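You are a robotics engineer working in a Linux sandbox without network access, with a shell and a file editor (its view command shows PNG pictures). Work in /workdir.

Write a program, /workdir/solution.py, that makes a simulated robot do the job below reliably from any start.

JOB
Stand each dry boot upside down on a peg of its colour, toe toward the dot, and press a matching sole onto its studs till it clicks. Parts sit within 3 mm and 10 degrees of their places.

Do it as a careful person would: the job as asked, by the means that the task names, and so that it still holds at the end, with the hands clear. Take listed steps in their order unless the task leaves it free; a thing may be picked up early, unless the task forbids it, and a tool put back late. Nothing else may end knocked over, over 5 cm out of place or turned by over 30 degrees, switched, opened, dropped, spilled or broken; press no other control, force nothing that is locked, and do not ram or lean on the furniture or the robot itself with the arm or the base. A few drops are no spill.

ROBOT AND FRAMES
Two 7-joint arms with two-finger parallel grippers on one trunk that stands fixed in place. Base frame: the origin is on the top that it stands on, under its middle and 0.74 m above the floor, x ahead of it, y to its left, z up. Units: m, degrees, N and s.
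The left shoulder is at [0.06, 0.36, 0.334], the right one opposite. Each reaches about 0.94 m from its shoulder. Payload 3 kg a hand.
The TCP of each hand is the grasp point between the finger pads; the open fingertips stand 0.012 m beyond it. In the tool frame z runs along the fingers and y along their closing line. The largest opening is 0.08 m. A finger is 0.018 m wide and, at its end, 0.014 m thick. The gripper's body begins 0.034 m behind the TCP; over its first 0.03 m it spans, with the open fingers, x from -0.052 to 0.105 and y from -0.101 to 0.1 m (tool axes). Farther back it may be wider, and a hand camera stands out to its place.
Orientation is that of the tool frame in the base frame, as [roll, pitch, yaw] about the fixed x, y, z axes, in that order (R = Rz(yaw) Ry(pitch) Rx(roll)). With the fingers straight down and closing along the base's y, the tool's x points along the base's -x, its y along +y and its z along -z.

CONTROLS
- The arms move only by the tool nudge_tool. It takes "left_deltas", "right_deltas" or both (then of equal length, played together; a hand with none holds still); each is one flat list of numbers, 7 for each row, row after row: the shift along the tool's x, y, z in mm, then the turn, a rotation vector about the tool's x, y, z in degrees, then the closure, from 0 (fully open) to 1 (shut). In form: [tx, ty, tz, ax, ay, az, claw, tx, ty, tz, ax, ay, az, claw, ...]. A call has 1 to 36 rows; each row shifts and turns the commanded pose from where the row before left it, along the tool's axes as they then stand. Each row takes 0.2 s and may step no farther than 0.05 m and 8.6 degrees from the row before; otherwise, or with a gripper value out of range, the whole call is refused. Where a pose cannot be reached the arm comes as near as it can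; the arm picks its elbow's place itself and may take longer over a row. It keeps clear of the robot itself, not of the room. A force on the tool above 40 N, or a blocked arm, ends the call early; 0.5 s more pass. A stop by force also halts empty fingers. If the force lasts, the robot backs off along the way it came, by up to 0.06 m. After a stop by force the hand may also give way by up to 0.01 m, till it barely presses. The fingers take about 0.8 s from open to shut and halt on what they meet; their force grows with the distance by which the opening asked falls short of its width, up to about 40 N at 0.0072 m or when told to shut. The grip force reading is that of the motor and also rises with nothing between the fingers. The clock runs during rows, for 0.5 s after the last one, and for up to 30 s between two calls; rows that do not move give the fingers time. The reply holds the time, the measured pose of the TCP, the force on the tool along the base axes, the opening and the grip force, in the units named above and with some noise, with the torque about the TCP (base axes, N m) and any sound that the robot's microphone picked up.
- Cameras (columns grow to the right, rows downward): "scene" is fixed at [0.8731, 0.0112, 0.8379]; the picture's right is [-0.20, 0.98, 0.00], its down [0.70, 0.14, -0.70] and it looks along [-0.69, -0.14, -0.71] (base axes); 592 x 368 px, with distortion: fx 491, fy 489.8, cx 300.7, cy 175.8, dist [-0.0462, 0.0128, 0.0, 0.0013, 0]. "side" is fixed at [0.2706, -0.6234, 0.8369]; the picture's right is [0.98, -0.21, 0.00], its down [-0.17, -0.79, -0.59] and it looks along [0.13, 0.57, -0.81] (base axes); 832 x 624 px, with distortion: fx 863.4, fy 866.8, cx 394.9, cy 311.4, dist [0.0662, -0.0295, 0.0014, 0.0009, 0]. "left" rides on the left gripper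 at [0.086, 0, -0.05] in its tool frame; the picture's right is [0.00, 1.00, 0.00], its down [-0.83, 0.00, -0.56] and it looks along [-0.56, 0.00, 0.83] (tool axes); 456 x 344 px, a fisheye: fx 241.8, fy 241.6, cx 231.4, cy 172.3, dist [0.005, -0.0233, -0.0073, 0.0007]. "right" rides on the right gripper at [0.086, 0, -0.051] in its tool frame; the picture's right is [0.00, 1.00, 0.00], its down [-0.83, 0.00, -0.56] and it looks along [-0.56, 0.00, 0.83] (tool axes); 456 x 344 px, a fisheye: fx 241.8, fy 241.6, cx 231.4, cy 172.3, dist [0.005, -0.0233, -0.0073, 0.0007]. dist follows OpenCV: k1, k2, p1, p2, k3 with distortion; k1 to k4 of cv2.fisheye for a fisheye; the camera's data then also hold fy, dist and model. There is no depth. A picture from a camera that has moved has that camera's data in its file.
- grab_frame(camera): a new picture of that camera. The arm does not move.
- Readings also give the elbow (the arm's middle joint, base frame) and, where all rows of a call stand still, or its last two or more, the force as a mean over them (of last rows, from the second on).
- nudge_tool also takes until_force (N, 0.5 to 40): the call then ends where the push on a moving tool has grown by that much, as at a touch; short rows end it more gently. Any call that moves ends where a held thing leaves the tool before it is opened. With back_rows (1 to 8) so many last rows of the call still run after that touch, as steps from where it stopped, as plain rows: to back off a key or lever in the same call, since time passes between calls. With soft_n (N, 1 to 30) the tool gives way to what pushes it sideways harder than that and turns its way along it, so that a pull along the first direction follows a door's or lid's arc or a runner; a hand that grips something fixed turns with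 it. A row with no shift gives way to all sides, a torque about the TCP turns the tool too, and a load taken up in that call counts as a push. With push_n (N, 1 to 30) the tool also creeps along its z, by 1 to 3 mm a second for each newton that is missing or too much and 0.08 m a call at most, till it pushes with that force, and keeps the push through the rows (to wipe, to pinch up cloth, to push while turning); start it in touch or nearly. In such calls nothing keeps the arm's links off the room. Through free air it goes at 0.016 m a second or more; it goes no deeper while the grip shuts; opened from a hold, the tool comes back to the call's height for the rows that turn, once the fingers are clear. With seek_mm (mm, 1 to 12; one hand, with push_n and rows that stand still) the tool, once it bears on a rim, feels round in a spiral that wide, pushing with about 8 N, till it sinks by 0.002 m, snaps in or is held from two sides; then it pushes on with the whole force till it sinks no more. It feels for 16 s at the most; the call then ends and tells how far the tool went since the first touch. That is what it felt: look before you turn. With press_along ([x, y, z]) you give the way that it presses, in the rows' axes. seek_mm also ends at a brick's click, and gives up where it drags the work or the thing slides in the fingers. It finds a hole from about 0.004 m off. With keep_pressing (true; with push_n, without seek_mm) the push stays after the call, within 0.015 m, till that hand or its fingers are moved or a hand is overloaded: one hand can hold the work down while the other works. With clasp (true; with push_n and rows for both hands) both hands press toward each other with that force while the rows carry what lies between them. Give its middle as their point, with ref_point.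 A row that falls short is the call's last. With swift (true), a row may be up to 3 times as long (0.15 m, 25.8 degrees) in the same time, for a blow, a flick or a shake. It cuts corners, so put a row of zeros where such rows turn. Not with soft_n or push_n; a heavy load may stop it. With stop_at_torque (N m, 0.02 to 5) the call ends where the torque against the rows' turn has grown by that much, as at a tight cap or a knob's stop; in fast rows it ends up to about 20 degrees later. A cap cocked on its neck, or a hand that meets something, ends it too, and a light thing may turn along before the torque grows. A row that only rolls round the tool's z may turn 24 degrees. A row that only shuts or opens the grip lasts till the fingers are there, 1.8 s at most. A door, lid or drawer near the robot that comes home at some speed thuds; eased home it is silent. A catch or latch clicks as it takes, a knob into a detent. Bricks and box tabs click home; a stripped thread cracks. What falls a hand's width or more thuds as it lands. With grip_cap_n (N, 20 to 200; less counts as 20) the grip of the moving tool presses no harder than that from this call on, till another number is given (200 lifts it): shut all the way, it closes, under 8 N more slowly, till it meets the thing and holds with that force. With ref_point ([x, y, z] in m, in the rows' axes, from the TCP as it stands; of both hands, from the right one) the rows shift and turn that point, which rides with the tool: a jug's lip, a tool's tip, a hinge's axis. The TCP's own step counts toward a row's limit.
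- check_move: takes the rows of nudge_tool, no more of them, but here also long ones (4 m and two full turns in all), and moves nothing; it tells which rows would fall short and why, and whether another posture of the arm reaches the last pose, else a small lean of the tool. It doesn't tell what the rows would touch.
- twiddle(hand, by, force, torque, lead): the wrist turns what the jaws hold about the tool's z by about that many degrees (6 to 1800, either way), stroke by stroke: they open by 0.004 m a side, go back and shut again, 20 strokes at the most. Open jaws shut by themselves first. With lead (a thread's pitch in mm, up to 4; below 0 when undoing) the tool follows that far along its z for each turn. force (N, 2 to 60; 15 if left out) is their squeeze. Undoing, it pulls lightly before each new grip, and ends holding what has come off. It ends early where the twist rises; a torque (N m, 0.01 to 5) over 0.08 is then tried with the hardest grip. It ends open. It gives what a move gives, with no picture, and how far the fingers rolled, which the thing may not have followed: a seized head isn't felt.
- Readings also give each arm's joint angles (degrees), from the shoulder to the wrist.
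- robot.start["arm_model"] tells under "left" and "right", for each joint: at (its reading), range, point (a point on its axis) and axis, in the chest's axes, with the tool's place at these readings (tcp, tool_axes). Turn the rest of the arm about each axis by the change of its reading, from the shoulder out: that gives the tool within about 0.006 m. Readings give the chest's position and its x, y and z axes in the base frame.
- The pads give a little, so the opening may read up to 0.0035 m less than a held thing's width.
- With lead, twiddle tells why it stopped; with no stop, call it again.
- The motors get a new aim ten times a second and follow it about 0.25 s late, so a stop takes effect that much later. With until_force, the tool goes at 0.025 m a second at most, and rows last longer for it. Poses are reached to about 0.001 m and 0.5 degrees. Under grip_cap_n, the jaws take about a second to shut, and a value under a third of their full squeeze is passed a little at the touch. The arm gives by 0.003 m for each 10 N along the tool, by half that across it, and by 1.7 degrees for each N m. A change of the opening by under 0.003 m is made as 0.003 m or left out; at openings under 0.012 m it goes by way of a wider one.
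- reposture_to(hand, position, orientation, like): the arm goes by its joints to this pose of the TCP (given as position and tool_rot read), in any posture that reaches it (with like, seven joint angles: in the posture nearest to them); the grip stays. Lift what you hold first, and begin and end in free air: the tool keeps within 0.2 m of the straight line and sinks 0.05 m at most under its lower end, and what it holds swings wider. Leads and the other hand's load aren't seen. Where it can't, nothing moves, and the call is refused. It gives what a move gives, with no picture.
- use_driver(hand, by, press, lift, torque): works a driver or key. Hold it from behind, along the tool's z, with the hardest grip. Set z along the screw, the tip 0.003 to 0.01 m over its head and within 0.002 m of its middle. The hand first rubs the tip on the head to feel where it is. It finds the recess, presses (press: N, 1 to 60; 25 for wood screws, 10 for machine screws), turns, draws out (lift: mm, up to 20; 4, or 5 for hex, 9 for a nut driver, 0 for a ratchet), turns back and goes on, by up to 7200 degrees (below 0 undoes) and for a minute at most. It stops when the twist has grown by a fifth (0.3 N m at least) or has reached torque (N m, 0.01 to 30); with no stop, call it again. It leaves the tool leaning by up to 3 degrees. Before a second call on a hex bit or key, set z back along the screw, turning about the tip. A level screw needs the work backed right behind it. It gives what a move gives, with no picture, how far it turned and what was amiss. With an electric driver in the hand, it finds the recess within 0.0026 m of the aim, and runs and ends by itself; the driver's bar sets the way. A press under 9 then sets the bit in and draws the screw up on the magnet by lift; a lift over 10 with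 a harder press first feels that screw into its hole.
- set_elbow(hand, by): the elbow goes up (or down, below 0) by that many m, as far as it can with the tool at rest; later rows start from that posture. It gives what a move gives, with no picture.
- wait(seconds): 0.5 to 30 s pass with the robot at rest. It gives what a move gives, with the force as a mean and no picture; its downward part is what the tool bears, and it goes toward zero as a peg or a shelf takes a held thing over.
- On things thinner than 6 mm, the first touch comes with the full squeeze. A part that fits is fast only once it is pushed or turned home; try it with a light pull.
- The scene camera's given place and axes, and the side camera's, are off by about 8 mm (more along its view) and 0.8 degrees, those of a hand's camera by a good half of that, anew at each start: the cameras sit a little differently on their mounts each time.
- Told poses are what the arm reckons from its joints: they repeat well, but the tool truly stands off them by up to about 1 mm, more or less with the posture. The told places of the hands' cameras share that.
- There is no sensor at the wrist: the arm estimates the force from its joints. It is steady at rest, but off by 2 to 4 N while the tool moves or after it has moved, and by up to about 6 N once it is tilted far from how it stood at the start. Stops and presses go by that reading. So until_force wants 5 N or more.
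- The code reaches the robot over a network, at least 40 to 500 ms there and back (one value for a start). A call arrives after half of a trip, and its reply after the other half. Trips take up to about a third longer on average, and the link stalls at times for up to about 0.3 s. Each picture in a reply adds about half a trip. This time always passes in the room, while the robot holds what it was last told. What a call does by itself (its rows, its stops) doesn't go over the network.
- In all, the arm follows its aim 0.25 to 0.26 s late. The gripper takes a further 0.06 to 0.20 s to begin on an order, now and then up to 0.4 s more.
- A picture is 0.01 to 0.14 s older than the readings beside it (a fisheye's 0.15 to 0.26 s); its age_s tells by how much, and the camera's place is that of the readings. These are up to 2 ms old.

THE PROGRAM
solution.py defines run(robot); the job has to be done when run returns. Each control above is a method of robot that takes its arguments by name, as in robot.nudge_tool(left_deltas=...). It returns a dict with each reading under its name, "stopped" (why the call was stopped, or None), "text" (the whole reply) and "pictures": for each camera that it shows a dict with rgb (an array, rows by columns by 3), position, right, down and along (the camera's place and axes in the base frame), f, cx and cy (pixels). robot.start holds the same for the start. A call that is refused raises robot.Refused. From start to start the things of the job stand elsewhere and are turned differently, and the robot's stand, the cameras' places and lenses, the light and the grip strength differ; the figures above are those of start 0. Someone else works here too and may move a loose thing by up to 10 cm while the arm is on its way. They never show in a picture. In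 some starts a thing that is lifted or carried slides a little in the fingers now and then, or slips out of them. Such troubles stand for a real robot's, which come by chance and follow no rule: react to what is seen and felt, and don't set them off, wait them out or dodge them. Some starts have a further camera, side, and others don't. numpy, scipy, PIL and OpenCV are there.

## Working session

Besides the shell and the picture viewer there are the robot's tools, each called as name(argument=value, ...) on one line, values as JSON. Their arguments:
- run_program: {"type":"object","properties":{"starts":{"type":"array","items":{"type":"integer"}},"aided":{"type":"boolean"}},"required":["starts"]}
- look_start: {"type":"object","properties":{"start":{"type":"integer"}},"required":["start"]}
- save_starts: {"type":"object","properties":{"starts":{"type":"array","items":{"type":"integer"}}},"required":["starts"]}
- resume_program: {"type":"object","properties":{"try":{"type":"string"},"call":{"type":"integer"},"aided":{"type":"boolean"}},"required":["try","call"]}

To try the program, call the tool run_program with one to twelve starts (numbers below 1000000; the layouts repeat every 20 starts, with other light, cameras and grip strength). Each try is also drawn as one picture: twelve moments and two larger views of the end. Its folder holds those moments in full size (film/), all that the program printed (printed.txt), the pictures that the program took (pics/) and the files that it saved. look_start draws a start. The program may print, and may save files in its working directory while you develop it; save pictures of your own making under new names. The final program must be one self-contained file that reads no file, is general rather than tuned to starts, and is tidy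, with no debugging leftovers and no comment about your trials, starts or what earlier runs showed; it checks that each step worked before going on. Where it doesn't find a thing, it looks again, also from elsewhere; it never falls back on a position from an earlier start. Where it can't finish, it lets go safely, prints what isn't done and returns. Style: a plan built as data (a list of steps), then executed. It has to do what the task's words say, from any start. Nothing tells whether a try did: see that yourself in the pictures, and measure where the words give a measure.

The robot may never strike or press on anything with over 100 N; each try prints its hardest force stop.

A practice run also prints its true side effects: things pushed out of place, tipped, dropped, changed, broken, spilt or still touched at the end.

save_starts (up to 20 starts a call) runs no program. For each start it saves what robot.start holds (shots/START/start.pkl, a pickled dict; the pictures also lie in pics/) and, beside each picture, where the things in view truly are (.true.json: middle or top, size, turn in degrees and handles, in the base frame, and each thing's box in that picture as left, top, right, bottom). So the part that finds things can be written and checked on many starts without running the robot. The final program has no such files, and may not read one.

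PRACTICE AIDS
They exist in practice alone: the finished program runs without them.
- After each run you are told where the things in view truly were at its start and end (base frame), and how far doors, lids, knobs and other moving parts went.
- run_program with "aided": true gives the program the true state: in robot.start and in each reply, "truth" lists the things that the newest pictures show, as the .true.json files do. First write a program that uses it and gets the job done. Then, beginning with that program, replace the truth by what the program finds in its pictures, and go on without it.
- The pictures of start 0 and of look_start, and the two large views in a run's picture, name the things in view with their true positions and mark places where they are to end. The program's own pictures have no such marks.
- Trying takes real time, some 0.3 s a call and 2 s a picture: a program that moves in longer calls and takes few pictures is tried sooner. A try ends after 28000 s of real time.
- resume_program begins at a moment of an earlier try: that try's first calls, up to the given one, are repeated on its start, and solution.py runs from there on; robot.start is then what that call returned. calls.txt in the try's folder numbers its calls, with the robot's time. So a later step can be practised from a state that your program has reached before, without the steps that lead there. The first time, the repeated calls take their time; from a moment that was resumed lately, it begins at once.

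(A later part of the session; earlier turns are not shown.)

run_program(starts=[3000,3021,3043,3067,3090,3112,3133,3155,3176,3199,3205,3231])

```text
start 3000: the program ran to its end; ended at 996 s after 596 calls; force stops 0; side effects: none; picture: runs/027_start3000/film.png
truly, at the start (base frame, m): dry blue boot middle [0.222, -0.254, 0.02], turned 17.0 degrees; dry blue boot middle [0.316, 0.088, 0.02], turned -120.0 degrees; dry pink boot middle [0.318, -0.186, 0.018], turned 66.0 degrees; dry pink boot middle [0.228, 0.153, 0.018], turned 106.0 degrees; large black sole middle [0.119, 0.052, 0.006], turned -173.0 degrees; large black sole middle [0.406, -0.088, 0.006], turned 121.0 degrees; small brown sole middle [0.343, 0.25, 0.006], turned -23.0 degrees; small brown sole middle [0.123, -0.217, 0.006], turned 94.0 degrees
truly, at the end (base frame, m): dry blue boot middle [0.223, -0.117, 0.072], turned 90.0 degrees; dry blue boot middle [0.223, -0.073, 0.072], turned 90.0 degrees; dry pink boot middle [0.221, 0.015, 0.068], turned 91.0 degrees; dry pink boot middle [0.221, -0.029, 0.068], turned 90.0 degrees; large black sole middle [0.224, -0.073, 0.095], turned 90.0 degrees; large black sole middle [0.225, -0.118, 0.095], turned 90.0 degrees; small brown sole middle [0.222, 0.015, 0.086], turned 90.0 degrees; small brown sole middle [0.223, -0.029, 0.086], turned 90.0 degrees
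all done

start 3021: the program ran to its end; ended at 869 s after 596 calls; force stops 0; side effects: none; picture: runs/027_start3021/film.png
truly, at the start (base frame, m): dry blue boot middle [0.322, -0.254, 0.02], turned 17.0 degrees; dry blue boot middle [0.416, 0.088, 0.02], turned -120.0 degrees; dry pink boot middle [0.418, -0.186, 0.018], turned 66.0 degrees; dry pink boot middle [0.328, 0.153, 0.018], turned 107.0 degrees; large black sole middle [0.416, -0.067, 0.015], turned 148.0 degrees; large black sole middle [0.266, -0.184, 0.012], turned 47.0 degrees; small brown sole middle [0.216, -0.063, 0.006], turned 69.0 degrees; small brown sole middle [0.199, -0.316, 0.006], turned -83.0 degrees; small work board middle [0.375, -0.05, 0.005], turned 90.0 degrees; peg block middle [0.327, -0.05, 0.04], turned 90.0 degrees
truly, at the end (base frame, m): dry blue boot middle [0.323, -0.073, 0.072], turned 89.0 degrees; dry blue boot middle [0.323, -0.116, 0.072], turned 94.0 degrees; dry pink boot middle [0.321, -0.029, 0.068], turned 90.0 degrees; dry pink boot middle [0.321, 0.015, 0.068], turned 90.0 degrees; large black sole middle [0.325, -0.073, 0.095], turned 90.0 degrees; large black sole middle [0.324, -0.115, 0.095], turned 94.0 degrees; small brown sole middle [0.322, -0.03, 0.086], turned 90.0 degrees; small brown sole middle [0.321, 0.015, 0.087], turned 90.0 degrees; clay doughnut middle [0.21, -0.63, 0.009], turned -90.0 degrees
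stand blue boot 1 on its peg: the blue boot does not lie as it did
all done

start 3043: the program ran to its end; ended at 1155 s after 626 calls; force stops 0; side effects: none; picture: runs/027_start3043/film.png
truly, at the start (base frame, m): dry blue boot middle [0.222, -0.154, 0.02], turned 17.0 degrees; dry blue boot middle [0.316, 0.188, 0.02], turned -120.0 degrees; dry pink boot middle [0.318, -0.086, 0.018], turned 66.0 degrees; dry pink boot middle [0.228, 0.253, 0.018], turned 106.0 degrees; large black sole middle [0.112, -0.011, 0.006], turned 113.0 degrees; large black sole middle [0.109, 0.097, 0.006], turned -45.0 degrees; small brown sole middle [0.278, 0.356, 0.006], turned 80.0 degrees; small brown sole middle [0.331, 0.093, 0.015], turned -152.0 degrees
truly, at the end (base frame, m): dry blue boot middle [0.222, -0.016, 0.072], turned 90.0 degrees; dry blue boot middle [0.222, 0.029, 0.072], turned 90.0 degrees; dry pink boot middle [0.221, 0.073, 0.068], turned 90.0 degrees; dry pink boot middle [0.221, 0.117, 0.068], turned 90.0 degrees; large black sole middle [0.223, -0.016, 0.095], turned 90.0 degrees; large black sole middle [0.224, 0.029, 0.095], turned 89.0 degrees; small brown sole middle [0.222, 0.117, 0.086], turned 90.0 degrees; small brown sole middle [0.222, 0.073, 0.086], turned 90.0 degrees
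all done

start 3067: the program ran to its end; ended at 963 s after 624 calls; force stops 0; side effects: none; picture: runs/027_start3067/film.png
truly, at the start (base frame, m): dry blue boot middle [0.222, -0.304, 0.02], turned 17.0 degrees; dry blue boot middle [0.316, 0.038, 0.02], turned -120.0 degrees; dry pink boot middle [0.318, -0.236, 0.018], turned 66.0 degrees; dry pink boot middle [0.228, 0.103, 0.018], turned 106.0 degrees; large black sole middle [0.311, -0.167, 0.015], turned 81.0 degrees; large black sole middle [0.123, -0.152, 0.006], turned -126.0 degrees; small brown sole middle [0.313, -0.069, 0.015], turned -123.0 degrees; small brown sole middle [0.203, -0.421, 0.006], turned -110.0 degrees; small work board middle [0.275, -0.1, 0.005], turned 90.0 degrees; peg block middle [0.227, -0.1, 0.04], turned 90.0 degrees; clay doughnut middle [0.11, -0.68, 0.009], turned -90.0 degrees
truly, at the end (base frame, m): dry blue boot middle [0.223, -0.167, 0.072], turned 90.0 degrees; dry blue boot middle [0.223, -0.123, 0.072], turned 89.0 degrees; dry pink boot middle [0.221, -0.034, 0.068], turned 90.0 degrees; dry pink boot middle [0.221, -0.079, 0.068], turned 89.0 degrees; large black sole middle [0.225, -0.167, 0.095], turned 90.0 degrees; large black sole middle [0.225, -0.123, 0.095], turned 90.0 degrees; small brown sole middle [0.223, -0.034, 0.086], turned 90.0 degrees; small brown sole middle [0.223, -0.079, 0.086], turned 90.0 degrees
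all done

start 3090: the program ran to its end; ended at 1357 s after 728 calls; force stops 0; side effects: none; picture: runs/027_start3090/film.png
truly, at the start (base frame, m): dry blue boot middle [0.172, -0.154, 0.02], turned 17.0 degrees; dry blue boot middle [0.266, 0.188, 0.02], turned -120.0 degrees; dry pink boot middle [0.268, -0.086, 0.018], turned 66.0 degrees; dry pink boot middle [0.178, 0.253, 0.018], turned 106.0 degrees; large black sole middle [0.283, -0.019, 0.015], turned 80.0 degrees; large black sole middle [0.192, -0.275, 0.006], turned -169.0 degrees; small brown sole middle [0.091, 0.151, 0.006], turned 9.0 degrees; small brown sole middle [0.27, 0.09, 0.015], turned 38.0 degrees
truly, at the end (base frame, m): dry blue boot middle [0.172, -0.016, 0.072], turned 89.0 degrees; dry blue boot middle [0.172, 0.028, 0.072], turned 88.0 degrees; dry pink boot middle [0.171, 0.116, 0.068], turned 90.0 degrees; dry pink boot middle [0.171, 0.072, 0.068], turned 91.0 degrees; large black sole middle [0.173, -0.017, 0.095], turned 90.0 degrees; large black sole middle [0.173, 0.028, 0.095], turned 90.0 degrees; small brown sole middle [0.172, 0.117, 0.086], turned 90.0 degrees; small brown sole middle [0.172, 0.073, 0.086], turned 91.0 degrees
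a view was left out: no clear way for the right arm
all done

start 3112: the program ran to its end; ended at 933 s after 572 calls; force stops 0; side effects: none; picture: runs/027_start3112/film.png
truly, at the start (base frame, m): dry blue boot middle [0.272, -0.204, 0.02], turned 17.0 degrees; dry blue boot middle [0.366, 0.138, 0.02], turned -120.0 degrees; dry pink boot middle [0.368, -0.136, 0.018], turned 66.0 degrees; dry pink boot middle [0.278, 0.203, 0.018], turned 107.0 degrees; large black sole middle [0.433, -0.044, 0.012], turned -82.0 degrees; large black sole middle [0.419, 0.041, 0.015], turned 72.0 degrees; small brown sole middle [0.458, 0.229, 0.006], turned -149.0 degrees; small brown sole middle [0.147, -0.214, 0.006], turned 26.0 degrees; small work board middle [0.325, 0.0, 0.005], turned 90.0 degrees; peg block middle [0.277, 0.0, 0.04], turned 90.0 degrees
truly, at the end (base frame, m): dry blue boot middle [0.273, -0.069, 0.072], turned 90.0 degrees; dry blue boot middle [0.273, -0.025, 0.072], turned 89.0 degrees; dry pink boot middle [0.271, 0.019, 0.068], turned 89.0 degrees; dry pink boot middle [0.271, 0.064, 0.068], turned 91.0 degrees; large black sole middle [0.274, -0.069, 0.095], turned 91.0 degrees; large black sole middle [0.275, -0.025, 0.095], turned 90.0 degrees; small brown sole middle [0.273, 0.019, 0.086], turned 91.0 degrees; small brown sole middle [0.272, 0.063, 0.086], turned 91.0 degrees
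press a sole onto blue boot 1: neither hand gets at the black sole
all done

start 3133: the program ran to its end; ended at 844 s after 579 calls; force stops 0; side effects: none; picture: runs/027_start3133/film.png
truly, at the start (base frame, m): dry blue boot middle [0.222, -0.104, 0.02], turned 17.0 degrees; dry blue boot middle [0.316, 0.238, 0.02], turned -120.0 degrees; dry pink boot middle [0.318, -0.036, 0.018], turned 66.0 degrees; dry pink boot middle [0.228, 0.303, 0.018], turned 106.0 degrees; large black sole middle [0.221, 0.227, 0.015], turned 109.0 degrees; large black sole middle [0.107, -0.195, 0.006], turned 167.0 degrees; small brown sole middle [0.36, 0.034, 0.015], turned -104.0 degrees; small brown sole middle [0.421, -0.126, 0.006], turned 166.0 degrees
truly, at the end (base frame, m): dry blue boot middle [0.223, 0.035, 0.072], turned 90.0 degrees; dry blue boot middle [0.223, 0.079, 0.072], turned 90.0 degrees; dry pink boot middle [0.222, 0.123, 0.068], turned 90.0 degrees; dry pink boot middle [0.221, 0.167, 0.068], turned 90.0 degrees; large black sole middle [0.224, 0.035, 0.095], turned 90.0 degrees; large black sole middle [0.225, 0.08, 0.095], turned 90.0 degrees; small brown sole middle [0.223, 0.124, 0.086], turned 90.0 degrees; small brown sole middle [0.223, 0.167, 0.086], turned 90.0 degrees
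all done

start 3155: the program ran to its end; ended at 1011 s after 647 calls; force stops 0; side effects: none; picture: runs/027_start3155/film.png
truly, at the start (base frame, m): dry blue boot middle [0.222, -0.254, 0.02], turned 17.0 degrees; dry blue boot middle [0.316, 0.088, 0.02], turned -120.0 degrees; dry pink boot middle [0.318, -0.186, 0.018], turned 66.0 degrees; dry pink boot middle [0.228, 0.153, 0.018], turned 106.0 degrees; large black sole middle [0.416, 0.21, 0.006], turned 0.0 degrees; large black sole middle [0.289, -0.354, 0.006], turned 144.0 degrees; small brown sole middle [0.143, -0.157, 0.006], turned 10.0 degrees; small brown sole middle [0.123, 0.014, 0.006], turned 162.0 degrees; small work board middle [0.275, -0.05, 0.005], turned 90.0 degrees
truly, at the end (base frame, m): dry blue boot middle [0.223, -0.116, 0.072], turned 90.0 degrees; dry blue boot middle [0.222, -0.071, 0.072], turned 90.0 degrees; dry pink boot middle [0.221, -0.028, 0.068], turned 90.0 degrees; dry pink boot middle [0.221, 0.016, 0.068], turned 88.0 degrees; large black sole middle [0.225, -0.116, 0.095], turned 90.0 degrees; large black sole middle [0.223, -0.071, 0.095], turned 90.0 degrees; small brown sole middle [0.222, -0.028, 0.086], turned 90.0 degrees; small brown sole middle [0.222, 0.015, 0.086], turned 90.0 degrees
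all done

start 3176: the program ran to its end; ended at 1001 s after 619 calls; force stops 1, the hardest at 40 N; side effects: none; picture: runs/027_start3176/film.png
truly, at the start (base frame, m): dry blue boot middle [0.222, -0.154, 0.02], turned 17.0 degrees; dry blue boot middle [0.316, 0.188, 0.02], turned -120.0 degrees; dry pink boot middle [0.318, -0.086, 0.018], turned 66.0 degrees; dry pink boot middle [0.228, 0.253, 0.018], turned 107.0 degrees; large black sole middle [0.1, 0.235, 0.006], turned 124.0 degrees; large black sole middle [0.415, 0.021, 0.006], turned 110.0 degrees; small brown sole middle [0.39, 0.169, 0.01], turned -138.0 degrees; small brown sole middle [0.148, 0.038, 0.006], turned 102.0 degrees; small work board middle [0.275, 0.05, 0.005], turned 90.0 degrees; peg block middle [0.227, 0.05, 0.04], turned 90.0 degrees
truly, at the end (base frame, m): dry blue boot middle [0.222, -0.015, 0.072], turned 90.0 degrees; dry blue boot middle [0.221, 0.029, 0.072], turned 91.0 degrees; dry pink boot middle [0.22, 0.073, 0.068], turned 90.0 degrees; dry pink boot middle [0.22, 0.117, 0.068], turned 90.0 degrees; large black sole middle [0.222, 0.029, 0.095], turned 90.0 degrees; large black sole middle [0.223, -0.014, 0.095], turned 90.0 degrees; small brown sole middle [0.222, 0.073, 0.086], turned 90.0 degrees; small brown sole middle [0.222, 0.117, 0.086], turned 90.0 degrees
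all done

start 3199: the program ran to its end; ended at 945 s after 612 calls; force stops 0; side effects: none; picture: runs/027_start3199/film.png
truly, at the start (base frame, m): dry blue boot middle [0.222, -0.154, 0.02], turned 17.0 degrees; dry blue boot middle [0.316, 0.188, 0.02], turned -120.0 degrees; dry pink boot middle [0.318, -0.086, 0.018], turned 66.0 degrees; dry pink boot middle [0.228, 0.253, 0.018], turned 106.0 degrees; large black sole middle [0.336, 0.341, 0.006], turned -144.0 degrees; large black sole middle [0.131, 0.103, 0.006], turned -5.0 degrees; small brown sole middle [0.418, 0.011, 0.006], turned 140.0 degrees; small brown sole middle [0.127, 0.009, 0.006], turned -96.0 degrees; small work board middle [0.275, 0.05, 0.005], turned 90.0 degrees; peg block middle [0.227, 0.05, 0.04], turned 90.0 degrees
truly, at the end (base frame, m): dry blue boot middle [0.222, 0.028, 0.072], turned 91.0 degrees; dry blue boot middle [0.223, -0.016, 0.072], turned 90.0 degrees; dry pink boot middle [0.221, 0.072, 0.068], turned 89.0 degrees; dry pink boot middle [0.221, 0.117, 0.068], turned 90.0 degrees; large black sole middle [0.223, 0.028, 0.095], turned 90.0 degrees; large black sole middle [0.224, -0.016, 0.095], turned 90.0 degrees; small brown sole middle [0.223, 0.117, 0.086], turned 90.0 degrees; small brown sole middle [0.223, 0.072, 0.086], turned 90.0 degrees
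stand pink boot 1 on its peg: the pink boot slipped out of the left hand
all done

start 3205: the program ran to its end; ended at 807 s after 558 calls; force stops 0; side effects: none; picture: runs/027_start3205/film.png
truly, at the start (base frame, m): dry blue boot middle [0.322, -0.204, 0.02], turned 17.0 degrees; dry blue boot middle [0.416, 0.138, 0.02], turned -120.0 degrees; dry pink boot middle [0.418, -0.136, 0.018], turned 66.0 degrees; dry pink boot middle [0.328, 0.203, 0.018], turned 107.0 degrees; large black sole middle [0.431, 0.278, 0.006], turned -159.0 degrees; large black sole middle [0.42, -0.017, 0.015], turned 76.0 degrees; small brown sole middle [0.516, 0.139, 0.006], turned 162.0 degrees; small brown sole middle [0.485, -0.057, 0.011], turned 40.0 degrees; small work board middle [0.375, 0.0, 0.005], turned 90.0 degrees; peg block middle [0.327, 0.0, 0.04], turned 90.0 degrees
truly, at the end (base frame, m): dry blue boot middle [0.323, -0.022, 0.072], turned 89.0 degrees; dry blue boot middle [0.322, -0.066, 0.072], turned 90.0 degrees; dry pink boot middle [0.321, 0.066, 0.068], turned 91.0 degrees; dry pink boot middle [0.321, 0.022, 0.068], turned 90.0 degrees; large black sole middle [0.324, -0.022, 0.095], turned 90.0 degrees; large black sole middle [0.324, -0.066, 0.095], turned 90.0 degrees; small brown sole middle [0.323, 0.021, 0.086], turned 90.0 degrees; small brown sole middle [0.323, 0.067, 0.086], turned 90.0 degrees; clay doughnut middle [0.21, -0.58, 0.009], turned -90.0 degrees
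all done

start 3231: the program ran to its end; ended at 911 s after 629 calls; force stops 0; side effects: none; picture: runs/027_start3231/film.png
truly, at the start (base frame, m): dry blue boot middle [0.272, -0.154, 0.02], turned 17.0 degrees; dry blue boot middle [0.366, 0.188, 0.02], turned -120.0 degrees; dry pink boot middle [0.368, -0.086, 0.018], turned 66.0 degrees; dry pink boot middle [0.278, 0.253, 0.018], turned 107.0 degrees; large black sole middle [0.31, 0.369, 0.006], turned -99.0 degrees; large black sole middle [0.431, -0.189, 0.012], turned -150.0 degrees; small brown sole middle [0.236, 0.175, 0.015], turned 16.0 degrees; small brown sole middle [0.387, 0.007, 0.015], turned 21.0 degrees; small work board middle [0.325, 0.05, 0.005], turned 90.0 degrees; peg block middle [0.277, 0.05, 0.04], turned 90.0 degrees
truly, at the end (base frame, m): dry blue boot middle [0.273, 0.028, 0.072], turned 89.0 degrees; dry blue boot middle [0.273, -0.016, 0.072], turned 90.0 degrees; dry pink boot middle [0.271, 0.072, 0.068], turned 89.0 degrees; dry pink boot middle [0.271, 0.116, 0.068], turned 91.0 degrees; large black sole middle [0.275, 0.028, 0.095], turned 89.0 degrees; large black sole middle [0.274, -0.016, 0.095], turned 90.0 degrees; small brown sole middle [0.273, 0.116, 0.086], turned 90.0 degrees; small brown sole middle [0.273, 0.072, 0.086], turned 90.0 degrees; clay doughnut middle [0.16, -0.53, 0.009], turned -90.0 degrees
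a view was left out: no clear way for the right arm
all done
```

```bash
cd /workdir; for d in runs/027_*; do echo "== $d"; cut -c1-160 $d/printed.txt | head -12; done
```

```text
== runs/027_start3000
all done
== runs/027_start3021
stand blue boot 1 on its peg: the blue boot does not lie as it did
all done
== runs/027_start3043
all done
== runs/027_start3067
all done
== runs/027_start3090
a view was left out: no clear way for the right arm
all done
== runs/027_start3112
press a sole onto blue boot 1: neither hand gets at the black sole
all done
== runs/027_start3133
all done
== runs/027_start3155
all done
== runs/027_start3176
all done
== runs/027_start3199
stand pink boot 1 on its peg: the pink boot slipped out of the left hand
all done
== runs/027_start3205
all done
== runs/027_start3231
a view was left out: no clear way for the right arm
all done
```

View /workdir/runs/027_start3176/film.png

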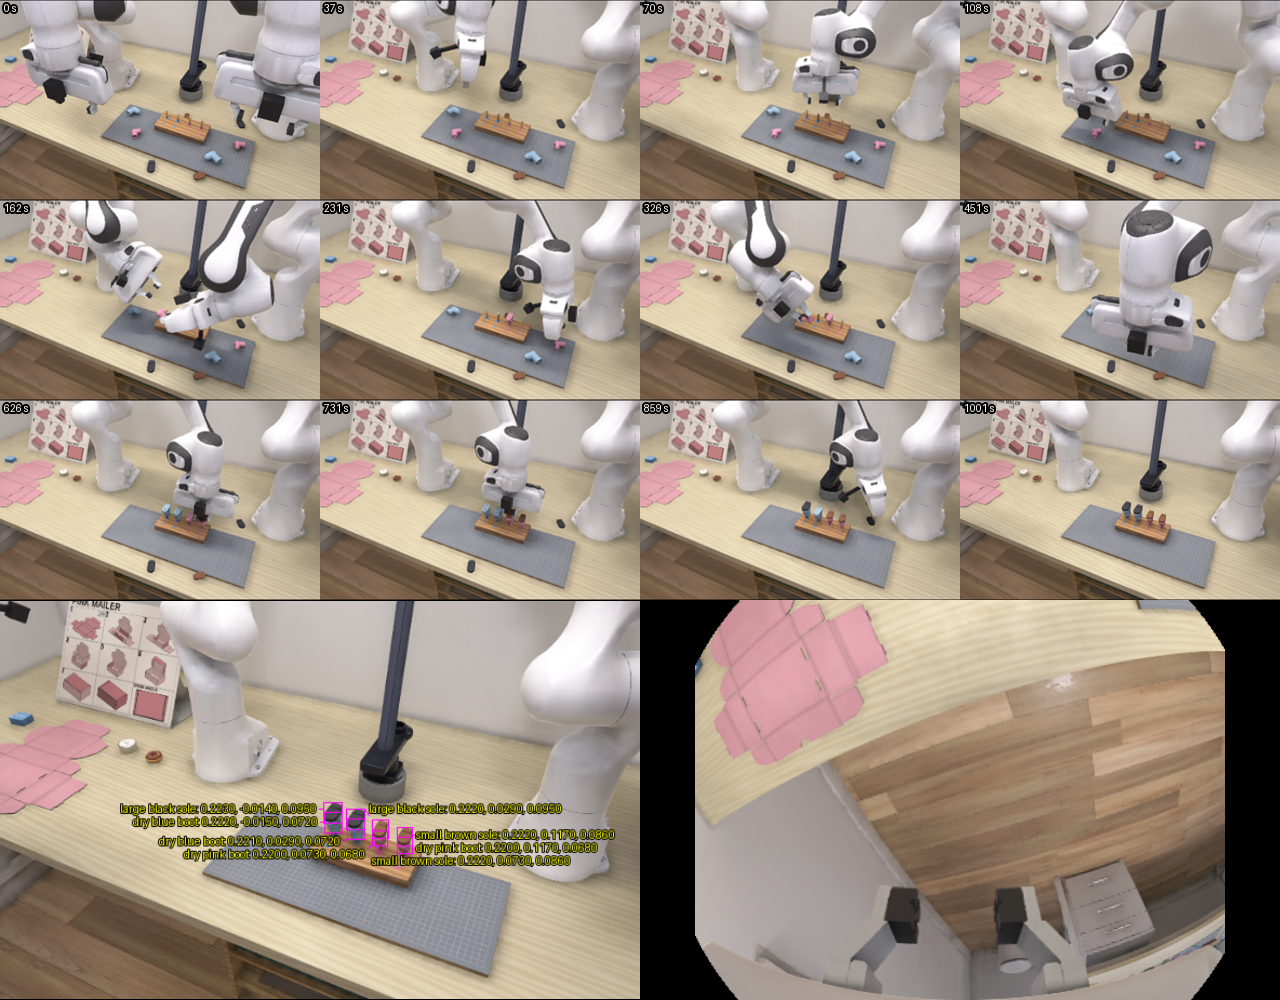

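```bash
cd /workdir; head -5 runs/027_start3176/calls.txt | cut -c1-200; grep -n -i -B3 -A2 "limit\|stopped" runs/027_start3176/calls.txt | cut -c1-220 | head -40; ls runs/027_start3176; grep -c . runs/027_start3176/calls.txt
```

```text
1 2.4 s reposture_to
2 5.8 s reposture_to
3 7.0 s wait
4 7.2 s grab_frame
5 10.0 s reposture_to
calls.txt
film
film.png
pics
printed.txt
solution.py
619
```

run_program(starts=[4002,4024,4046,4068,4089,4114,4137,4158,4172,4190,4216,4232])

```text
start 4002: the program ran to its end; ended at 887 s after 563 calls; force stops 0; side effects: none; picture: runs/028_start4002/film.png
truly, at the start (base frame, m): dry blue boot middle [0.222, -0.204, 0.02], turned 17.0 degrees; dry blue boot middle [0.316, 0.138, 0.02], turned -120.0 degrees; dry pink boot middle [0.318, -0.136, 0.018], turned 66.0 degrees; dry pink boot middle [0.228, 0.203, 0.018], turned 107.0 degrees; large black sole middle [0.404, 0.117, 0.006], turned -130.0 degrees; large black sole middle [0.384, 0.028, 0.011], turned 132.0 degrees; small brown sole middle [0.115, 0.124, 0.006], turned -96.0 degrees; small brown sole middle [0.426, -0.187, 0.006], turned 85.0 degrees
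truly, at the end (base frame, m): dry blue boot middle [0.222, -0.065, 0.072], turned 91.0 degrees; dry blue boot middle [0.222, -0.022, 0.072], turned 90.0 degrees; dry pink boot middle [0.222, 0.023, 0.068], turned 92.0 degrees; dry pink boot middle [0.222, 0.067, 0.068], turned 90.0 degrees; large black sole middle [0.224, -0.022, 0.095], turned 90.0 degrees; large black sole middle [0.223, -0.065, 0.095], turned 90.0 degrees; small brown sole middle [0.223, 0.023, 0.086], turned 90.0 degrees; small brown sole middle [0.223, 0.067, 0.086], turned 90.0 degrees
all done

start 4024: the program ran to its end; ended at 857 s after 542 calls; force stops 0; side effects: none; picture: runs/028_start4024/film.png
truly, at the start (base frame, m): dry blue boot middle [0.222, -0.154, 0.02], turned 17.0 degrees; dry blue boot middle [0.316, 0.188, 0.02], turned -120.0 degrees; dry pink boot middle [0.318, -0.086, 0.018], turned 66.0 degrees; dry pink boot middle [0.228, 0.253, 0.018], turned 106.0 degrees; large black sole middle [0.345, 0.107, 0.015], turned 29.0 degrees; large black sole middle [0.414, -0.212, 0.006], turned -37.0 degrees; small brown sole middle [0.371, 0.007, 0.015], turned 8.0 degrees; small brown sole middle [0.276, -0.243, 0.006], turned 132.0 degrees
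truly, at the end (base frame, m): dry blue boot middle [0.222, -0.017, 0.072], turned 90.0 degrees; dry blue boot middle [0.222, 0.028, 0.072], turned 90.0 degrees; dry pink boot middle [0.221, 0.071, 0.068], turned 89.0 degrees; dry pink boot middle [0.221, 0.116, 0.068], turned 90.0 degrees; large black sole middle [0.223, -0.017, 0.096], turned 90.0 degrees; large black sole middle [0.224, 0.028, 0.095], turned 90.0 degrees; small brown sole middle [0.222, 0.071, 0.086], turned 90.0 degrees; small brown sole middle [0.222, 0.116, 0.086], turned 90.0 degrees
all done

start 4046: the program ran to its end; ended at 750 s after 539 calls; force stops 0; side effects: none; picture: runs/028_start4046/film.png
truly, at the start (base frame, m): dry blue boot middle [0.322, -0.154, 0.02], turned 17.0 degrees; dry blue boot middle [0.416, 0.188, 0.02], turned -120.0 degrees; dry pink boot middle [0.418, -0.086, 0.018], turned 66.0 degrees; dry pink boot middle [0.328, 0.253, 0.018], turned 106.0 degrees; large black sole middle [0.33, 0.344, 0.006], turned 127.0 degrees; large black sole middle [0.204, -0.063, 0.006], turned -122.0 degrees; small brown sole middle [0.389, 0.404, 0.006], turned -31.0 degrees; small brown sole middle [0.413, 0.028, 0.015], turned 130.0 degrees; small work board middle [0.375, 0.05, 0.005], turned 90.0 degrees; peg block middle [0.327, 0.05, 0.04], turned 90.0 degrees
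truly, at the end (base frame, m): dry blue boot middle [0.323, -0.016, 0.072], turned 90.0 degrees; dry blue boot middle [0.323, 0.028, 0.072], turned 88.0 degrees; dry pink boot middle [0.322, 0.072, 0.068], turned 90.0 degrees; dry pink boot middle [0.321, 0.115, 0.068], turned 89.0 degrees; large black sole middle [0.324, 0.028, 0.095], turned 90.0 degrees; large black sole middle [0.325, -0.017, 0.095], turned 90.0 degrees; small brown sole middle [0.323, 0.115, 0.086], turned 90.0 degrees; small brown sole middle [0.323, 0.071, 0.086], turned 90.0 degrees; clay doughnut middle [0.21, -0.53, 0.009], turned -90.0 degrees; charm tin middle [0.2, -0.62, 0.01], turned 80.0 degrees
all done

start 4068: the program ran to its end; ended at 774 s after 537 calls; force stops 0; side effects: none; picture: runs/028_start4068/film.png
truly, at the start (base frame, m): dry blue boot middle [0.272, -0.204, 0.02], turned 17.0 degrees; dry blue boot middle [0.366, 0.138, 0.02], turned -120.0 degrees; dry pink boot middle [0.368, -0.136, 0.018], turned 66.0 degrees; dry pink boot middle [0.278, 0.203, 0.018], turned 106.0 degrees; large black sole middle [0.171, 0.157, 0.006], turned -152.0 degrees; large black sole middle [0.46, -0.167, 0.006], turned -160.0 degrees; small brown sole middle [0.362, 0.299, 0.006], turned 36.0 degrees; small brown sole middle [0.457, -0.004, 0.006], turned 107.0 degrees; small work board middle [0.325, 0.0, 0.005], turned 90.0 degrees; peg block middle [0.277, 0.0, 0.04], turned 90.0 degrees
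truly, at the end (base frame, m): dry blue boot middle [0.272, -0.065, 0.072], turned 91.0 degrees; dry blue boot middle [0.272, -0.021, 0.072], turned 90.0 degrees; dry pink boot middle [0.271, 0.023, 0.068], turned 90.0 degrees; dry pink boot middle [0.271, 0.066, 0.068], turned 90.0 degrees; large black sole middle [0.274, -0.021, 0.095], turned 90.0 degrees; large black sole middle [0.274, -0.065, 0.095], turned 90.0 degrees; small brown sole middle [0.272, 0.023, 0.086], turned 90.0 degrees; small brown sole middle [0.272, 0.067, 0.086], turned 90.0 degrees
all done

start 4089: the program ran to its end; ended at 4357 s after 2654 calls; force stops 2, the hardest at 311 N; side effects: new boot on the floor; new boot on the floor; picture: runs/028_start4089/film.png
truly, at the start (base frame, m): dry blue boot middle [0.272, -0.204, 0.02], turned 17.0 degrees; dry blue boot middle [0.366, 0.138, 0.02], turned -120.0 degrees; dry pink boot middle [0.368, -0.136, 0.018], turned 66.0 degrees; dry pink boot middle [0.278, 0.203, 0.018], turned 106.0 degrees; large black sole middle [0.355, 0.067, 0.015], turned -157.0 degrees; large black sole middle [0.163, -0.073, 0.006], turned -50.0 degrees; small brown sole middle [0.174, 0.156, 0.006], turned -139.0 degrees; small brown sole middle [0.374, -0.027, 0.015], turned -44.0 degrees; small work board middle [0.325, 0.0, 0.005], turned 90.0 degrees
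truly, at the end (base frame, m): dry blue boot middle [0.741, -0.103, -0.729], turned -81.0 degrees; dry blue boot middle [0.933, -0.589, -0.729], turned 92.0 degrees; dry pink boot middle [0.431, -0.073, 0.067], turned 105.0 degrees; dry pink boot middle [0.42, -0.031, 0.068], turned 102.0 degrees; large black sole middle [0.351, 0.068, 0.015], turned -157.0 degrees; large black sole middle [0.382, -0.138, 0.015], turned 90.0 degrees; small brown sole middle [0.435, -0.072, 0.085], turned 105.0 degrees; small brown sole middle [0.423, -0.03, 0.087], turned 101.0 degrees
press a sole onto pink boot 2: the brown sole slipped out of the left hand
press a sole onto pink boot 2: the pink boot is not where it was
press a sole onto pink boot 2: the right arm was stopped on its way
while making ready again: no clear way for the right arm
press a sole onto pink boot 2: a hand is not free
while making ready again: no clear way for the right arm
press a sole onto pink boot 2: a hand is not free
press a sole onto blue boot 1: the blue boot is not where it was
press a sole onto blue boot 1: the blue boot does not stand on its peg
press a sole onto blue boot 1: the blue boot does not stand on its peg
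press a sole onto blue boot 1: the blue boot does not stand on its peg
press a sole onto blue boot 1: the blue boot does not stand on its peg
press a sole onto blue boot 2: the blue boot does not stand on its peg
press a sole onto blue boot 2: the blue boot does not stand on its peg
press a sole onto blue boot 2: the blue boot does not stand on its peg
press a sole onto blue boot 2: the blue boot slipped out of the right hand
press a sole onto blue boot 2: the blue boot does not stand on its peg
check the work: not in place: brown sole
check the work: not in place: brown sole
stand blue boot 1 on its peg: the blue boot does not stand on its peg
stand blue boot 1 on its peg: the blue boot does not stand on its peg
stand blue boot 2 on its peg: no loose blue boot was found
press a sole onto blue boot 1: the blue boot is not where it was
press a sole onto blue boot 1: the blue boot does not stand on its peg
press a sole onto blue boot 1: the blue boot slipped out of the right hand
press a sole onto blue boot 1: no loose blue boot was found
press a sole onto blue boot 2: no loose blue boot was found
check the work: not in place: brown sole, brown sole
check the work: not in place: brown sole, brown sole
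check the work: not in place: brown sole, brown sole
check the work: not in place: brown sole, brown sole
check the work: not in place: brown sole, brown sole
not done: stand blue boot 2 on its peg; press a sole onto blue boot 1; press a sole onto blue boot 2; check the work

start 4114: the program ran to its end; ended at 969 s after 579 calls; force stops 0; side effects: none; picture: runs/028_start4114/film.png
truly, at the start (base frame, m): dry blue boot middle [0.222, -0.204, 0.02], turned 17.0 degrees; dry blue boot middle [0.316, 0.138, 0.02], turned -120.0 degrees; dry pink boot middle [0.318, -0.136, 0.018], turned 66.0 degrees; dry pink boot middle [0.228, 0.203, 0.018], turned 107.0 degrees; large black sole middle [0.397, 0.057, 0.006], turned -105.0 degrees; large black sole middle [0.381, -0.097, 0.012], turned -43.0 degrees; small brown sole middle [0.413, 0.125, 0.006], turned -170.0 degrees; small brown sole middle [0.112, -0.163, 0.006], turned 106.0 degrees; small work board middle [0.275, 0.0, 0.005], turned 90.0 degrees
truly, at the end (base frame, m): dry blue boot middle [0.223, -0.067, 0.072], turned 89.0 degrees; dry blue boot middle [0.223, -0.023, 0.072], turned 90.0 degrees; dry pink boot middle [0.222, 0.021, 0.068], turned 90.0 degrees; dry pink boot middle [0.221, 0.065, 0.068], turned 89.0 degrees; large black sole middle [0.225, -0.023, 0.095], turned 90.0 degrees; large black sole middle [0.225, -0.067, 0.095], turned 91.0 degrees; small brown sole middle [0.223, 0.021, 0.086], turned 90.0 degrees; small brown sole middle [0.222, 0.064, 0.086], turned 89.0 degrees
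press a sole onto blue boot 2: the right hand met something on its way
all done

start 4137: the program ran to its end; ended at 909 s after 597 calls; force stops 0; side effects: none; picture: runs/028_start4137/film.png
truly, at the start (base frame, m): dry blue boot middle [0.222, -0.204, 0.02], turned 17.0 degrees; dry blue boot middle [0.316, 0.138, 0.02], turned -120.0 degrees; dry pink boot middle [0.318, -0.136, 0.018], turned 66.0 degrees; dry pink boot middle [0.228, 0.203, 0.018], turned 106.0 degrees; large black sole middle [0.405, 0.036, 0.006], turned 144.0 degrees; large black sole middle [0.324, -0.053, 0.015], turned -131.0 degrees; small brown sole middle [0.358, 0.247, 0.015], turned -163.0 degrees; small brown sole middle [0.12, -0.174, 0.006], turned 142.0 degrees; small work board middle [0.275, 0.0, 0.005], turned 90.0 degrees; peg block middle [0.227, 0.0, 0.04], turned 90.0 degrees
truly, at the end (base frame, m): dry blue boot middle [0.223, -0.066, 0.072], turned 89.0 degrees; dry blue boot middle [0.223, -0.022, 0.072], turned 90.0 degrees; dry pink boot middle [0.222, 0.022, 0.068], turned 90.0 degrees; dry pink boot middle [0.222, 0.066, 0.068], turned 92.0 degrees; large black sole middle [0.225, -0.066, 0.095], turned 90.0 degrees; large black sole middle [0.224, -0.022, 0.095], turned 90.0 degrees; small brown sole middle [0.223, 0.067, 0.086], turned 91.0 degrees; small brown sole middle [0.223, 0.022, 0.086], turned 90.0 degrees
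stand blue boot 2 on its peg: the blue boot slipped out of the right hand
all done

start 4158: the program ran to its end; ended at 817 s after 534 calls; force stops 0; side effects: none; picture: runs/028_start4158/film.png
truly, at the start (base frame, m): dry blue boot middle [0.272, -0.304, 0.02], turned 17.0 degrees; dry blue boot middle [0.366, 0.038, 0.02], turned -120.0 degrees; dry pink boot middle [0.368, -0.236, 0.018], turned 66.0 degrees; dry pink boot middle [0.278, 0.103, 0.018], turned 106.0 degrees; large black sole middle [0.185, -0.134, 0.006], turned 44.0 degrees; large black sole middle [0.414, -0.162, 0.015], turned 180.0 degrees; small brown sole middle [0.454, 0.152, 0.006], turned 126.0 degrees; small brown sole middle [0.471, -0.281, 0.006], turned -72.0 degrees; small work board middle [0.325, -0.1, 0.005], turned 90.0 degrees; peg block middle [0.277, -0.1, 0.04], turned 90.0 degrees
truly, at the end (base frame, m): dry blue boot middle [0.273, -0.168, 0.072], turned 90.0 degrees; dry blue boot middle [0.273, -0.124, 0.072], turned 90.0 degrees; dry pink boot middle [0.271, -0.08, 0.068], turned 89.0 degrees; dry pink boot middle [0.271, -0.035, 0.068], turned 90.0 degrees; large black sole middle [0.274, -0.168, 0.095], turned 91.0 degrees; large black sole middle [0.275, -0.124, 0.095], turned 90.0 degrees; small brown sole middle [0.273, -0.08, 0.086], turned 90.0 degrees; small brown sole middle [0.273, -0.035, 0.086], turned 90.0 degrees
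all done

start 4172: the program ran to its end; ended at 1106 s after 579 calls; force stops 0; side effects: none; picture: runs/028_start4172/film.png
truly, at the start (base frame, m): dry blue boot middle [0.272, -0.204, 0.02], turned 17.0 degrees; dry blue boot middle [0.366, 0.138, 0.02], turned -120.0 degrees; dry pink boot middle [0.368, -0.136, 0.018], turned 66.0 degrees; dry pink boot middle [0.278, 0.203, 0.018], turned 107.0 degrees; large black sole middle [0.433, -0.044, 0.012], turned -82.0 degrees; large black sole middle [0.419, 0.041, 0.015], turned 72.0 degrees; small brown sole middle [0.458, 0.229, 0.006], turned -149.0 degrees; small brown sole middle [0.147, -0.214, 0.006], turned 26.0 degrees; small work board middle [0.325, 0.0, 0.005], turned 90.0 degrees
truly, at the end (base frame, m): dry blue boot middle [0.273, -0.068, 0.072], turned 89.0 degrees; dry blue boot middle [0.272, -0.024, 0.072], turned 91.0 degrees; dry pink boot middle [0.271, 0.02, 0.068], turned 90.0 degrees; dry pink boot middle [0.271, 0.064, 0.068], turned 90.0 degrees; large black sole middle [0.275, -0.069, 0.095], turned 91.0 degrees; large black sole middle [0.274, -0.025, 0.095], turned 91.0 degrees; small brown sole middle [0.272, 0.064, 0.086], turned 90.0 degrees; small brown sole middle [0.272, 0.02, 0.086], turned 91.0 degrees
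all done

start 4190: the program ran to its end; ended at 1023 s after 669 calls; force stops 0; side effects: none; picture: runs/028_start4190/film.png
truly, at the start (base frame, m): dry blue boot middle [0.172, -0.154, 0.02], turned 17.0 degrees; dry blue boot middle [0.266, 0.188, 0.02], turned -120.0 degrees; dry pink boot middle [0.268, -0.086, 0.018], turned 66.0 degrees; dry pink boot middle [0.178, 0.253, 0.018], turned 106.0 degrees; large black sole middle [0.283, -0.019, 0.015], turned 80.0 degrees; large black sole middle [0.192, -0.275, 0.006], turned -169.0 degrees; small brown sole middle [0.091, 0.151, 0.006], turned 9.0 degrees; small brown sole middle [0.27, 0.09, 0.015], turned 38.0 degrees
truly, at the end (base frame, m): dry blue boot middle [0.172, 0.028, 0.072], turned 90.0 degrees; dry blue boot middle [0.173, -0.017, 0.072], turned 90.0 degrees; dry pink boot middle [0.171, 0.072, 0.068], turned 89.0 degrees; dry pink boot middle [0.171, 0.116, 0.068], turned 90.0 degrees; large black sole middle [0.174, 0.027, 0.095], turned 90.0 degrees; large black sole middle [0.175, -0.017, 0.095], turned 90.0 degrees; small brown sole middle [0.173, 0.072, 0.086], turned 90.0 degrees; small brown sole middle [0.172, 0.116, 0.087], turned 90.0 degrees
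a view was left out: no clear way for the right arm
all done

start 4216: the program ran to its end; ended at 1005 s after 644 calls; force stops 0; side effects: none; picture: runs/028_start4216/film.png
truly, at the start (base frame, m): dry blue boot middle [0.222, -0.154, 0.02], turned 17.0 degrees; dry blue boot middle [0.316, 0.188, 0.02], turned -120.0 degrees; dry pink boot middle [0.318, -0.086, 0.018], turned 66.0 degrees; dry pink boot middle [0.228, 0.253, 0.018], turned 107.0 degrees; large black sole middle [0.101, 0.235, 0.006], turned 124.0 degrees; large black sole middle [0.415, 0.02, 0.006], turned 110.0 degrees; small brown sole middle [0.39, 0.169, 0.01], turned -138.0 degrees; small brown sole middle [0.148, 0.037, 0.006], turned 102.0 degrees; small work board middle [0.275, 0.05, 0.005], turned 90.0 degrees
truly, at the end (base frame, m): dry blue boot middle [0.223, -0.016, 0.072], turned 89.0 degrees; dry blue boot middle [0.222, 0.029, 0.072], turned 90.0 degrees; dry pink boot middle [0.221, 0.073, 0.068], turned 92.0 degrees; dry pink boot middle [0.221, 0.117, 0.068], turned 90.0 degrees; large black sole middle [0.224, 0.03, 0.095], turned 90.0 degrees; large black sole middle [0.224, -0.016, 0.095], turned 90.0 degrees; small brown sole middle [0.223, 0.117, 0.086], turned 90.0 degrees; small brown sole middle [0.223, 0.074, 0.086], turned 90.0 degrees
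all done

start 4232: the program ran to its end; ended at 819 s after 549 calls; force stops 0; side effects: none; picture: runs/028_start4232/film.png
truly, at the start (base frame, m): dry blue boot middle [0.272, -0.204, 0.02], turned 17.0 degrees; dry blue boot middle [0.366, 0.138, 0.02], turned -120.0 degrees; dry pink boot middle [0.368, -0.136, 0.018], turned 66.0 degrees; dry pink boot middle [0.278, 0.203, 0.018], turned 107.0 degrees; large black sole middle [0.433, -0.044, 0.012], turned -82.0 degrees; large black sole middle [0.419, 0.041, 0.015], turned 72.0 degrees; small brown sole middle [0.458, 0.229, 0.006], turned -149.0 degrees; small brown sole middle [0.147, -0.214, 0.006], turned 26.0 degrees; small work board middle [0.325, 0.0, 0.005], turned 90.0 degrees; peg block middle [0.277, 0.0, 0.04], turned 90.0 degrees
truly, at the end (base frame, m): dry blue boot middle [0.272, -0.067, 0.072], turned 90.0 degrees; dry blue boot middle [0.273, -0.022, 0.072], turned 93.0 degrees; dry pink boot middle [0.271, 0.021, 0.068], turned 90.0 degrees; dry pink boot middle [0.271, 0.065, 0.068], turned 90.0 degrees; large black sole middle [0.272, -0.067, 0.096], turned 90.0 degrees; large black sole middle [0.274, -0.021, 0.095], turned 93.0 degrees; small brown sole middle [0.273, 0.021, 0.086], turned 90.0 degrees; small brown sole middle [0.272, 0.065, 0.086], turned 90.0 degrees
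all done
```

View /workdir/runs/028_start4089/film.png

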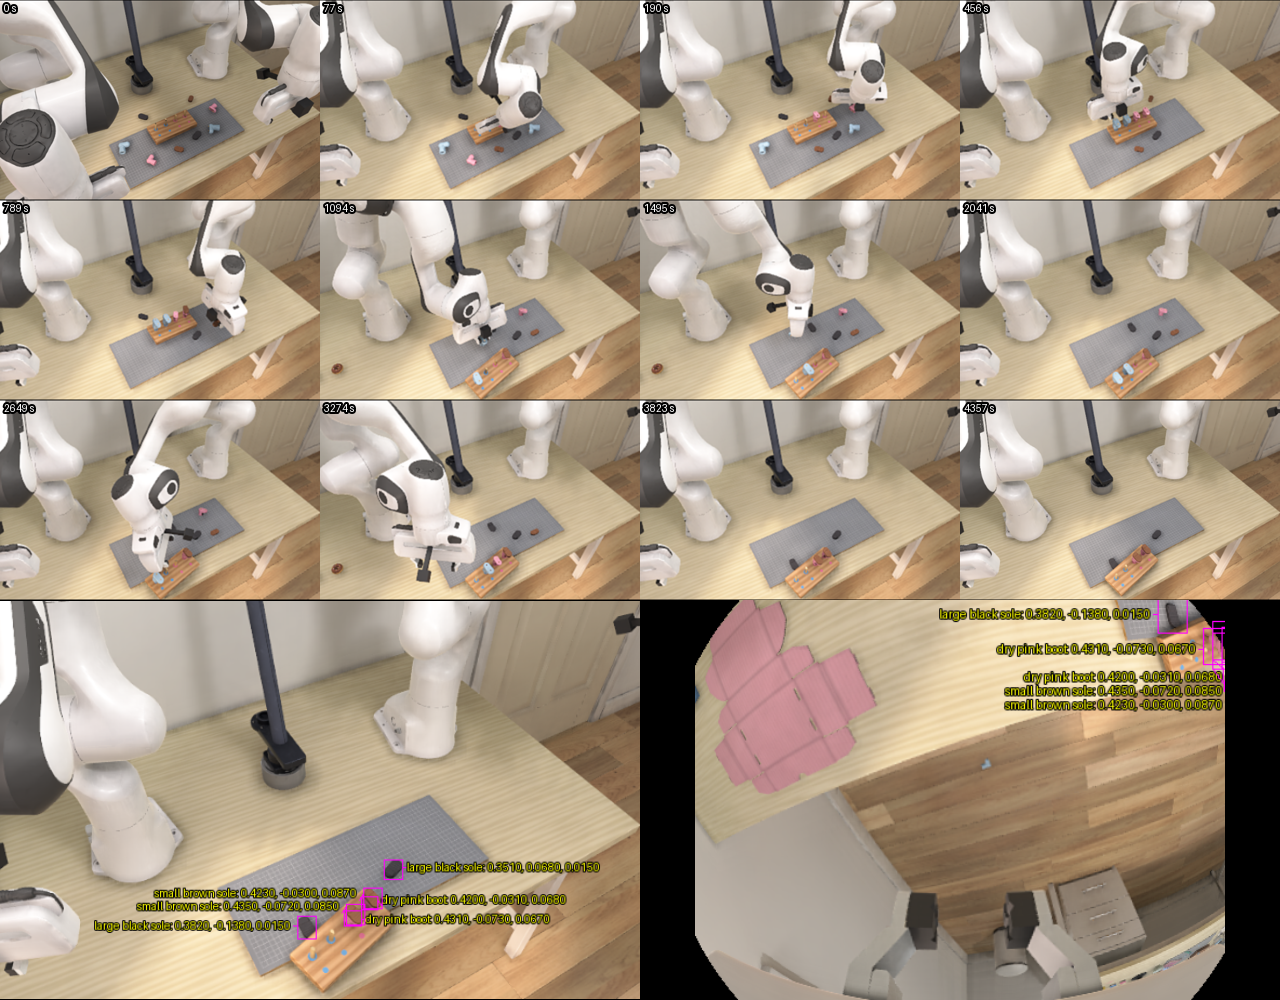

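```bash
cd /workdir; ls runs/028_start4089/pics | wc -l; ls runs/028_start4089/pics | sed -n '150,160p'; ls runs/028_start4089/film; cat runs/028_start4089/pics/$(ls runs/028_start4089/pics | grep json | sed -n 80p) | head -c 900; awk '$1>330 && $1<520' runs/028_start4089/calls.txt | awk '{printf "%s:%s:%s ", $1,$2,substr($4,1,4)}'
```

```text
1196
1183_right.png
1192_right.json
1192_right.png
1195_right.json
1195_right.png
1199_right.json
1199_right.png
1209_right.json
1209_right.png
1213_right.json
1213_right.png
00_0s.png
01_77s.png
02_190s.png
03_456s.png
04_789s.png
05_1094s.png
06_1495s.png
07_2041s.png
08_2649s.png
09_3274s.png
10_3823s.png
11_4357s.png
{"position": [0.4422, -0.1674, 0.1976], "right": [-0.2103, 0.9776, 0.0021], "down": [0.8073, 0.1724, 0.5644], "along": [0.5515, 0.1204, -0.8254], "f": 241.8, "cx": 231.4, "cy": 172.3, "fy": 241.6, "dist": [0.005, -0.0233, -0.0073, 0.0007], "model": "fisheye", "age_s": 0.248}331:502.5:grab 332:504.5:nudg 333:505.6:nudg 334:506.6:nudg 335:507.6:nudg 336:508.7:nudg 337:509.7:nudg 338:512.0:nudg 339:514.2:nudg 340:516.4:nudg 341:517.7:nudg 342:519.2:nudg 343:521.3:nudg 344:522.4:wait 345:522.5:grab 346:524.4:repo 347:525.6:wait 348:525.7:grab 349:528.7:repo 350:530.6:repo 351:531.7:wait 352:531.9:grab 353:534.7:repo 354:535.9:wait 355:536.0:grab 356:541.7:nudg 357:544.5:repo 358:545.7:repo 359:546.9:wait 360:547.0:grab 361:549.1:nudg 362:550.4:nudg 363:551.5:nudg 364:552.5:nudg 365:553.7:nudg 366:555.6:nudg 367:556.7:wait 368:556.8:grab 369:560.5:repo 370:562.7:repo 371:565.7:nudg 372:567.5:nudg 373:568.6:nudg 374:570.2:nudg 375:572.4:repo 376:573.5:wait 377:573.6:grab 378:576.1:repo 379:577.2:wait 380:577.4:grab 381:585.6:repo 382:587.0:nudg 383:589.8:repo 384:592.6:repo 385:593.8:wait 386:593.9:grab 387:596.0:nudg 388:597.3:nudg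 389:598.5:nudg 390:600.3:nudg 391:601.5:wait 392:601.6:grab 393:607.8:repo 394:609.0:wait 395:609.1:grab 396:610.2:repo 397:611.4:wait 398:611.5:grab 399:613.5:nudg 400:614.6:nudg 401:615.7:nudg 402:616.7:nudg 403:617.7:nudg 404:618.8:nudg 405:619.9:nudg 406:621.7:nudg 407:623.5:nudg 408:626.2:repo 409:627.4:wait 410:627.5:grab 411:630.3:repo 412:631.4:wait 413:631.5:grab 414:638.9:repo 415:640.1:wait 416:640.2:grab 417:643.2:repo 418:644.3:wait 419:644.5:grab 420:675.8:nudg 421:678.5:repo 422:680.6:nudg 423:682.9:nudg 424:685.5:nudg 425:687.4:nudg 426:689.0:nudg 427:690.1:repo 428:691.2:wait 429:691.4:grab 430:694.3:repo 431:695.4:wait 432:695.5:grab 433:697.7:nudg 434:698.9:repo 435:700.0:wait 436:700.1:grab 437:701.4:repo 438:702.5:wait 439:702.7:grab 440:704.8:nudg 441:706.3:nudg 442:707.3:nudg 443:708.6:nudg 444:710.4:nudg 445:711.5:wait 446:711.7:grab 447:713.9:repo 448:715.1:wait 449:715.2:grab 450:716.5:repo 451:717.7:wait 452:717.8:grab 453:723.3:repo 454:724.5:wait 455:724.6:grab 456:727.1:repo 457:728.2:wait 458:728.4:grab 459:730.6:repo 460:731.8:wait 461:731.9:grab 462:735.8:repo 463:737.0:wait 464:737.1:grab 465:738.8:nudg 466:742.0:repo 467:745.5:repo 468:746.6:wait 469:746.8:grab 470:749.2:repo 471:750.3:wait 472:750.5:grab 473:752.8:repo 474:753.9:wait 475:754.0:grab 476:757.2:repo 477:758.3:wait 478:758.5:grab 479:761.0:repo 480:762.2:wait 481:762.3:grab 482:764.7:repo 483:765.8:wait 484:765.9:grab 485:768.2:repo 486:769.4:wait 487:769.5:grab 488:785.2:repo 489:788.9:repo 490:792.0:nudg 491:793.8:nudg 492:794.8:nudg 493:796.5:nudg 494:798.4:repo 495:800.1:repo 496:801.2:wait 497:801.4:grab 498:804.0:repo 499:805.1:wait 500:805.2:grab 501:816.7:repo 502:818.2:nudg 503:821.6:repo 504:822.8:wait 505:822.9:grab 506:824.1:repo 507:825.2:wait 508:825.4:grab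 509:827.5:nudg 510:828.9:nudg 511:829.9:nudg 512:830.9:nudg 513:832.0:nudg 514:833.0:nudg 515:834.2:nudg 516:836.3:nudg 517:837.4:wait 518:837.6:grab 519:840.8:repo 
```

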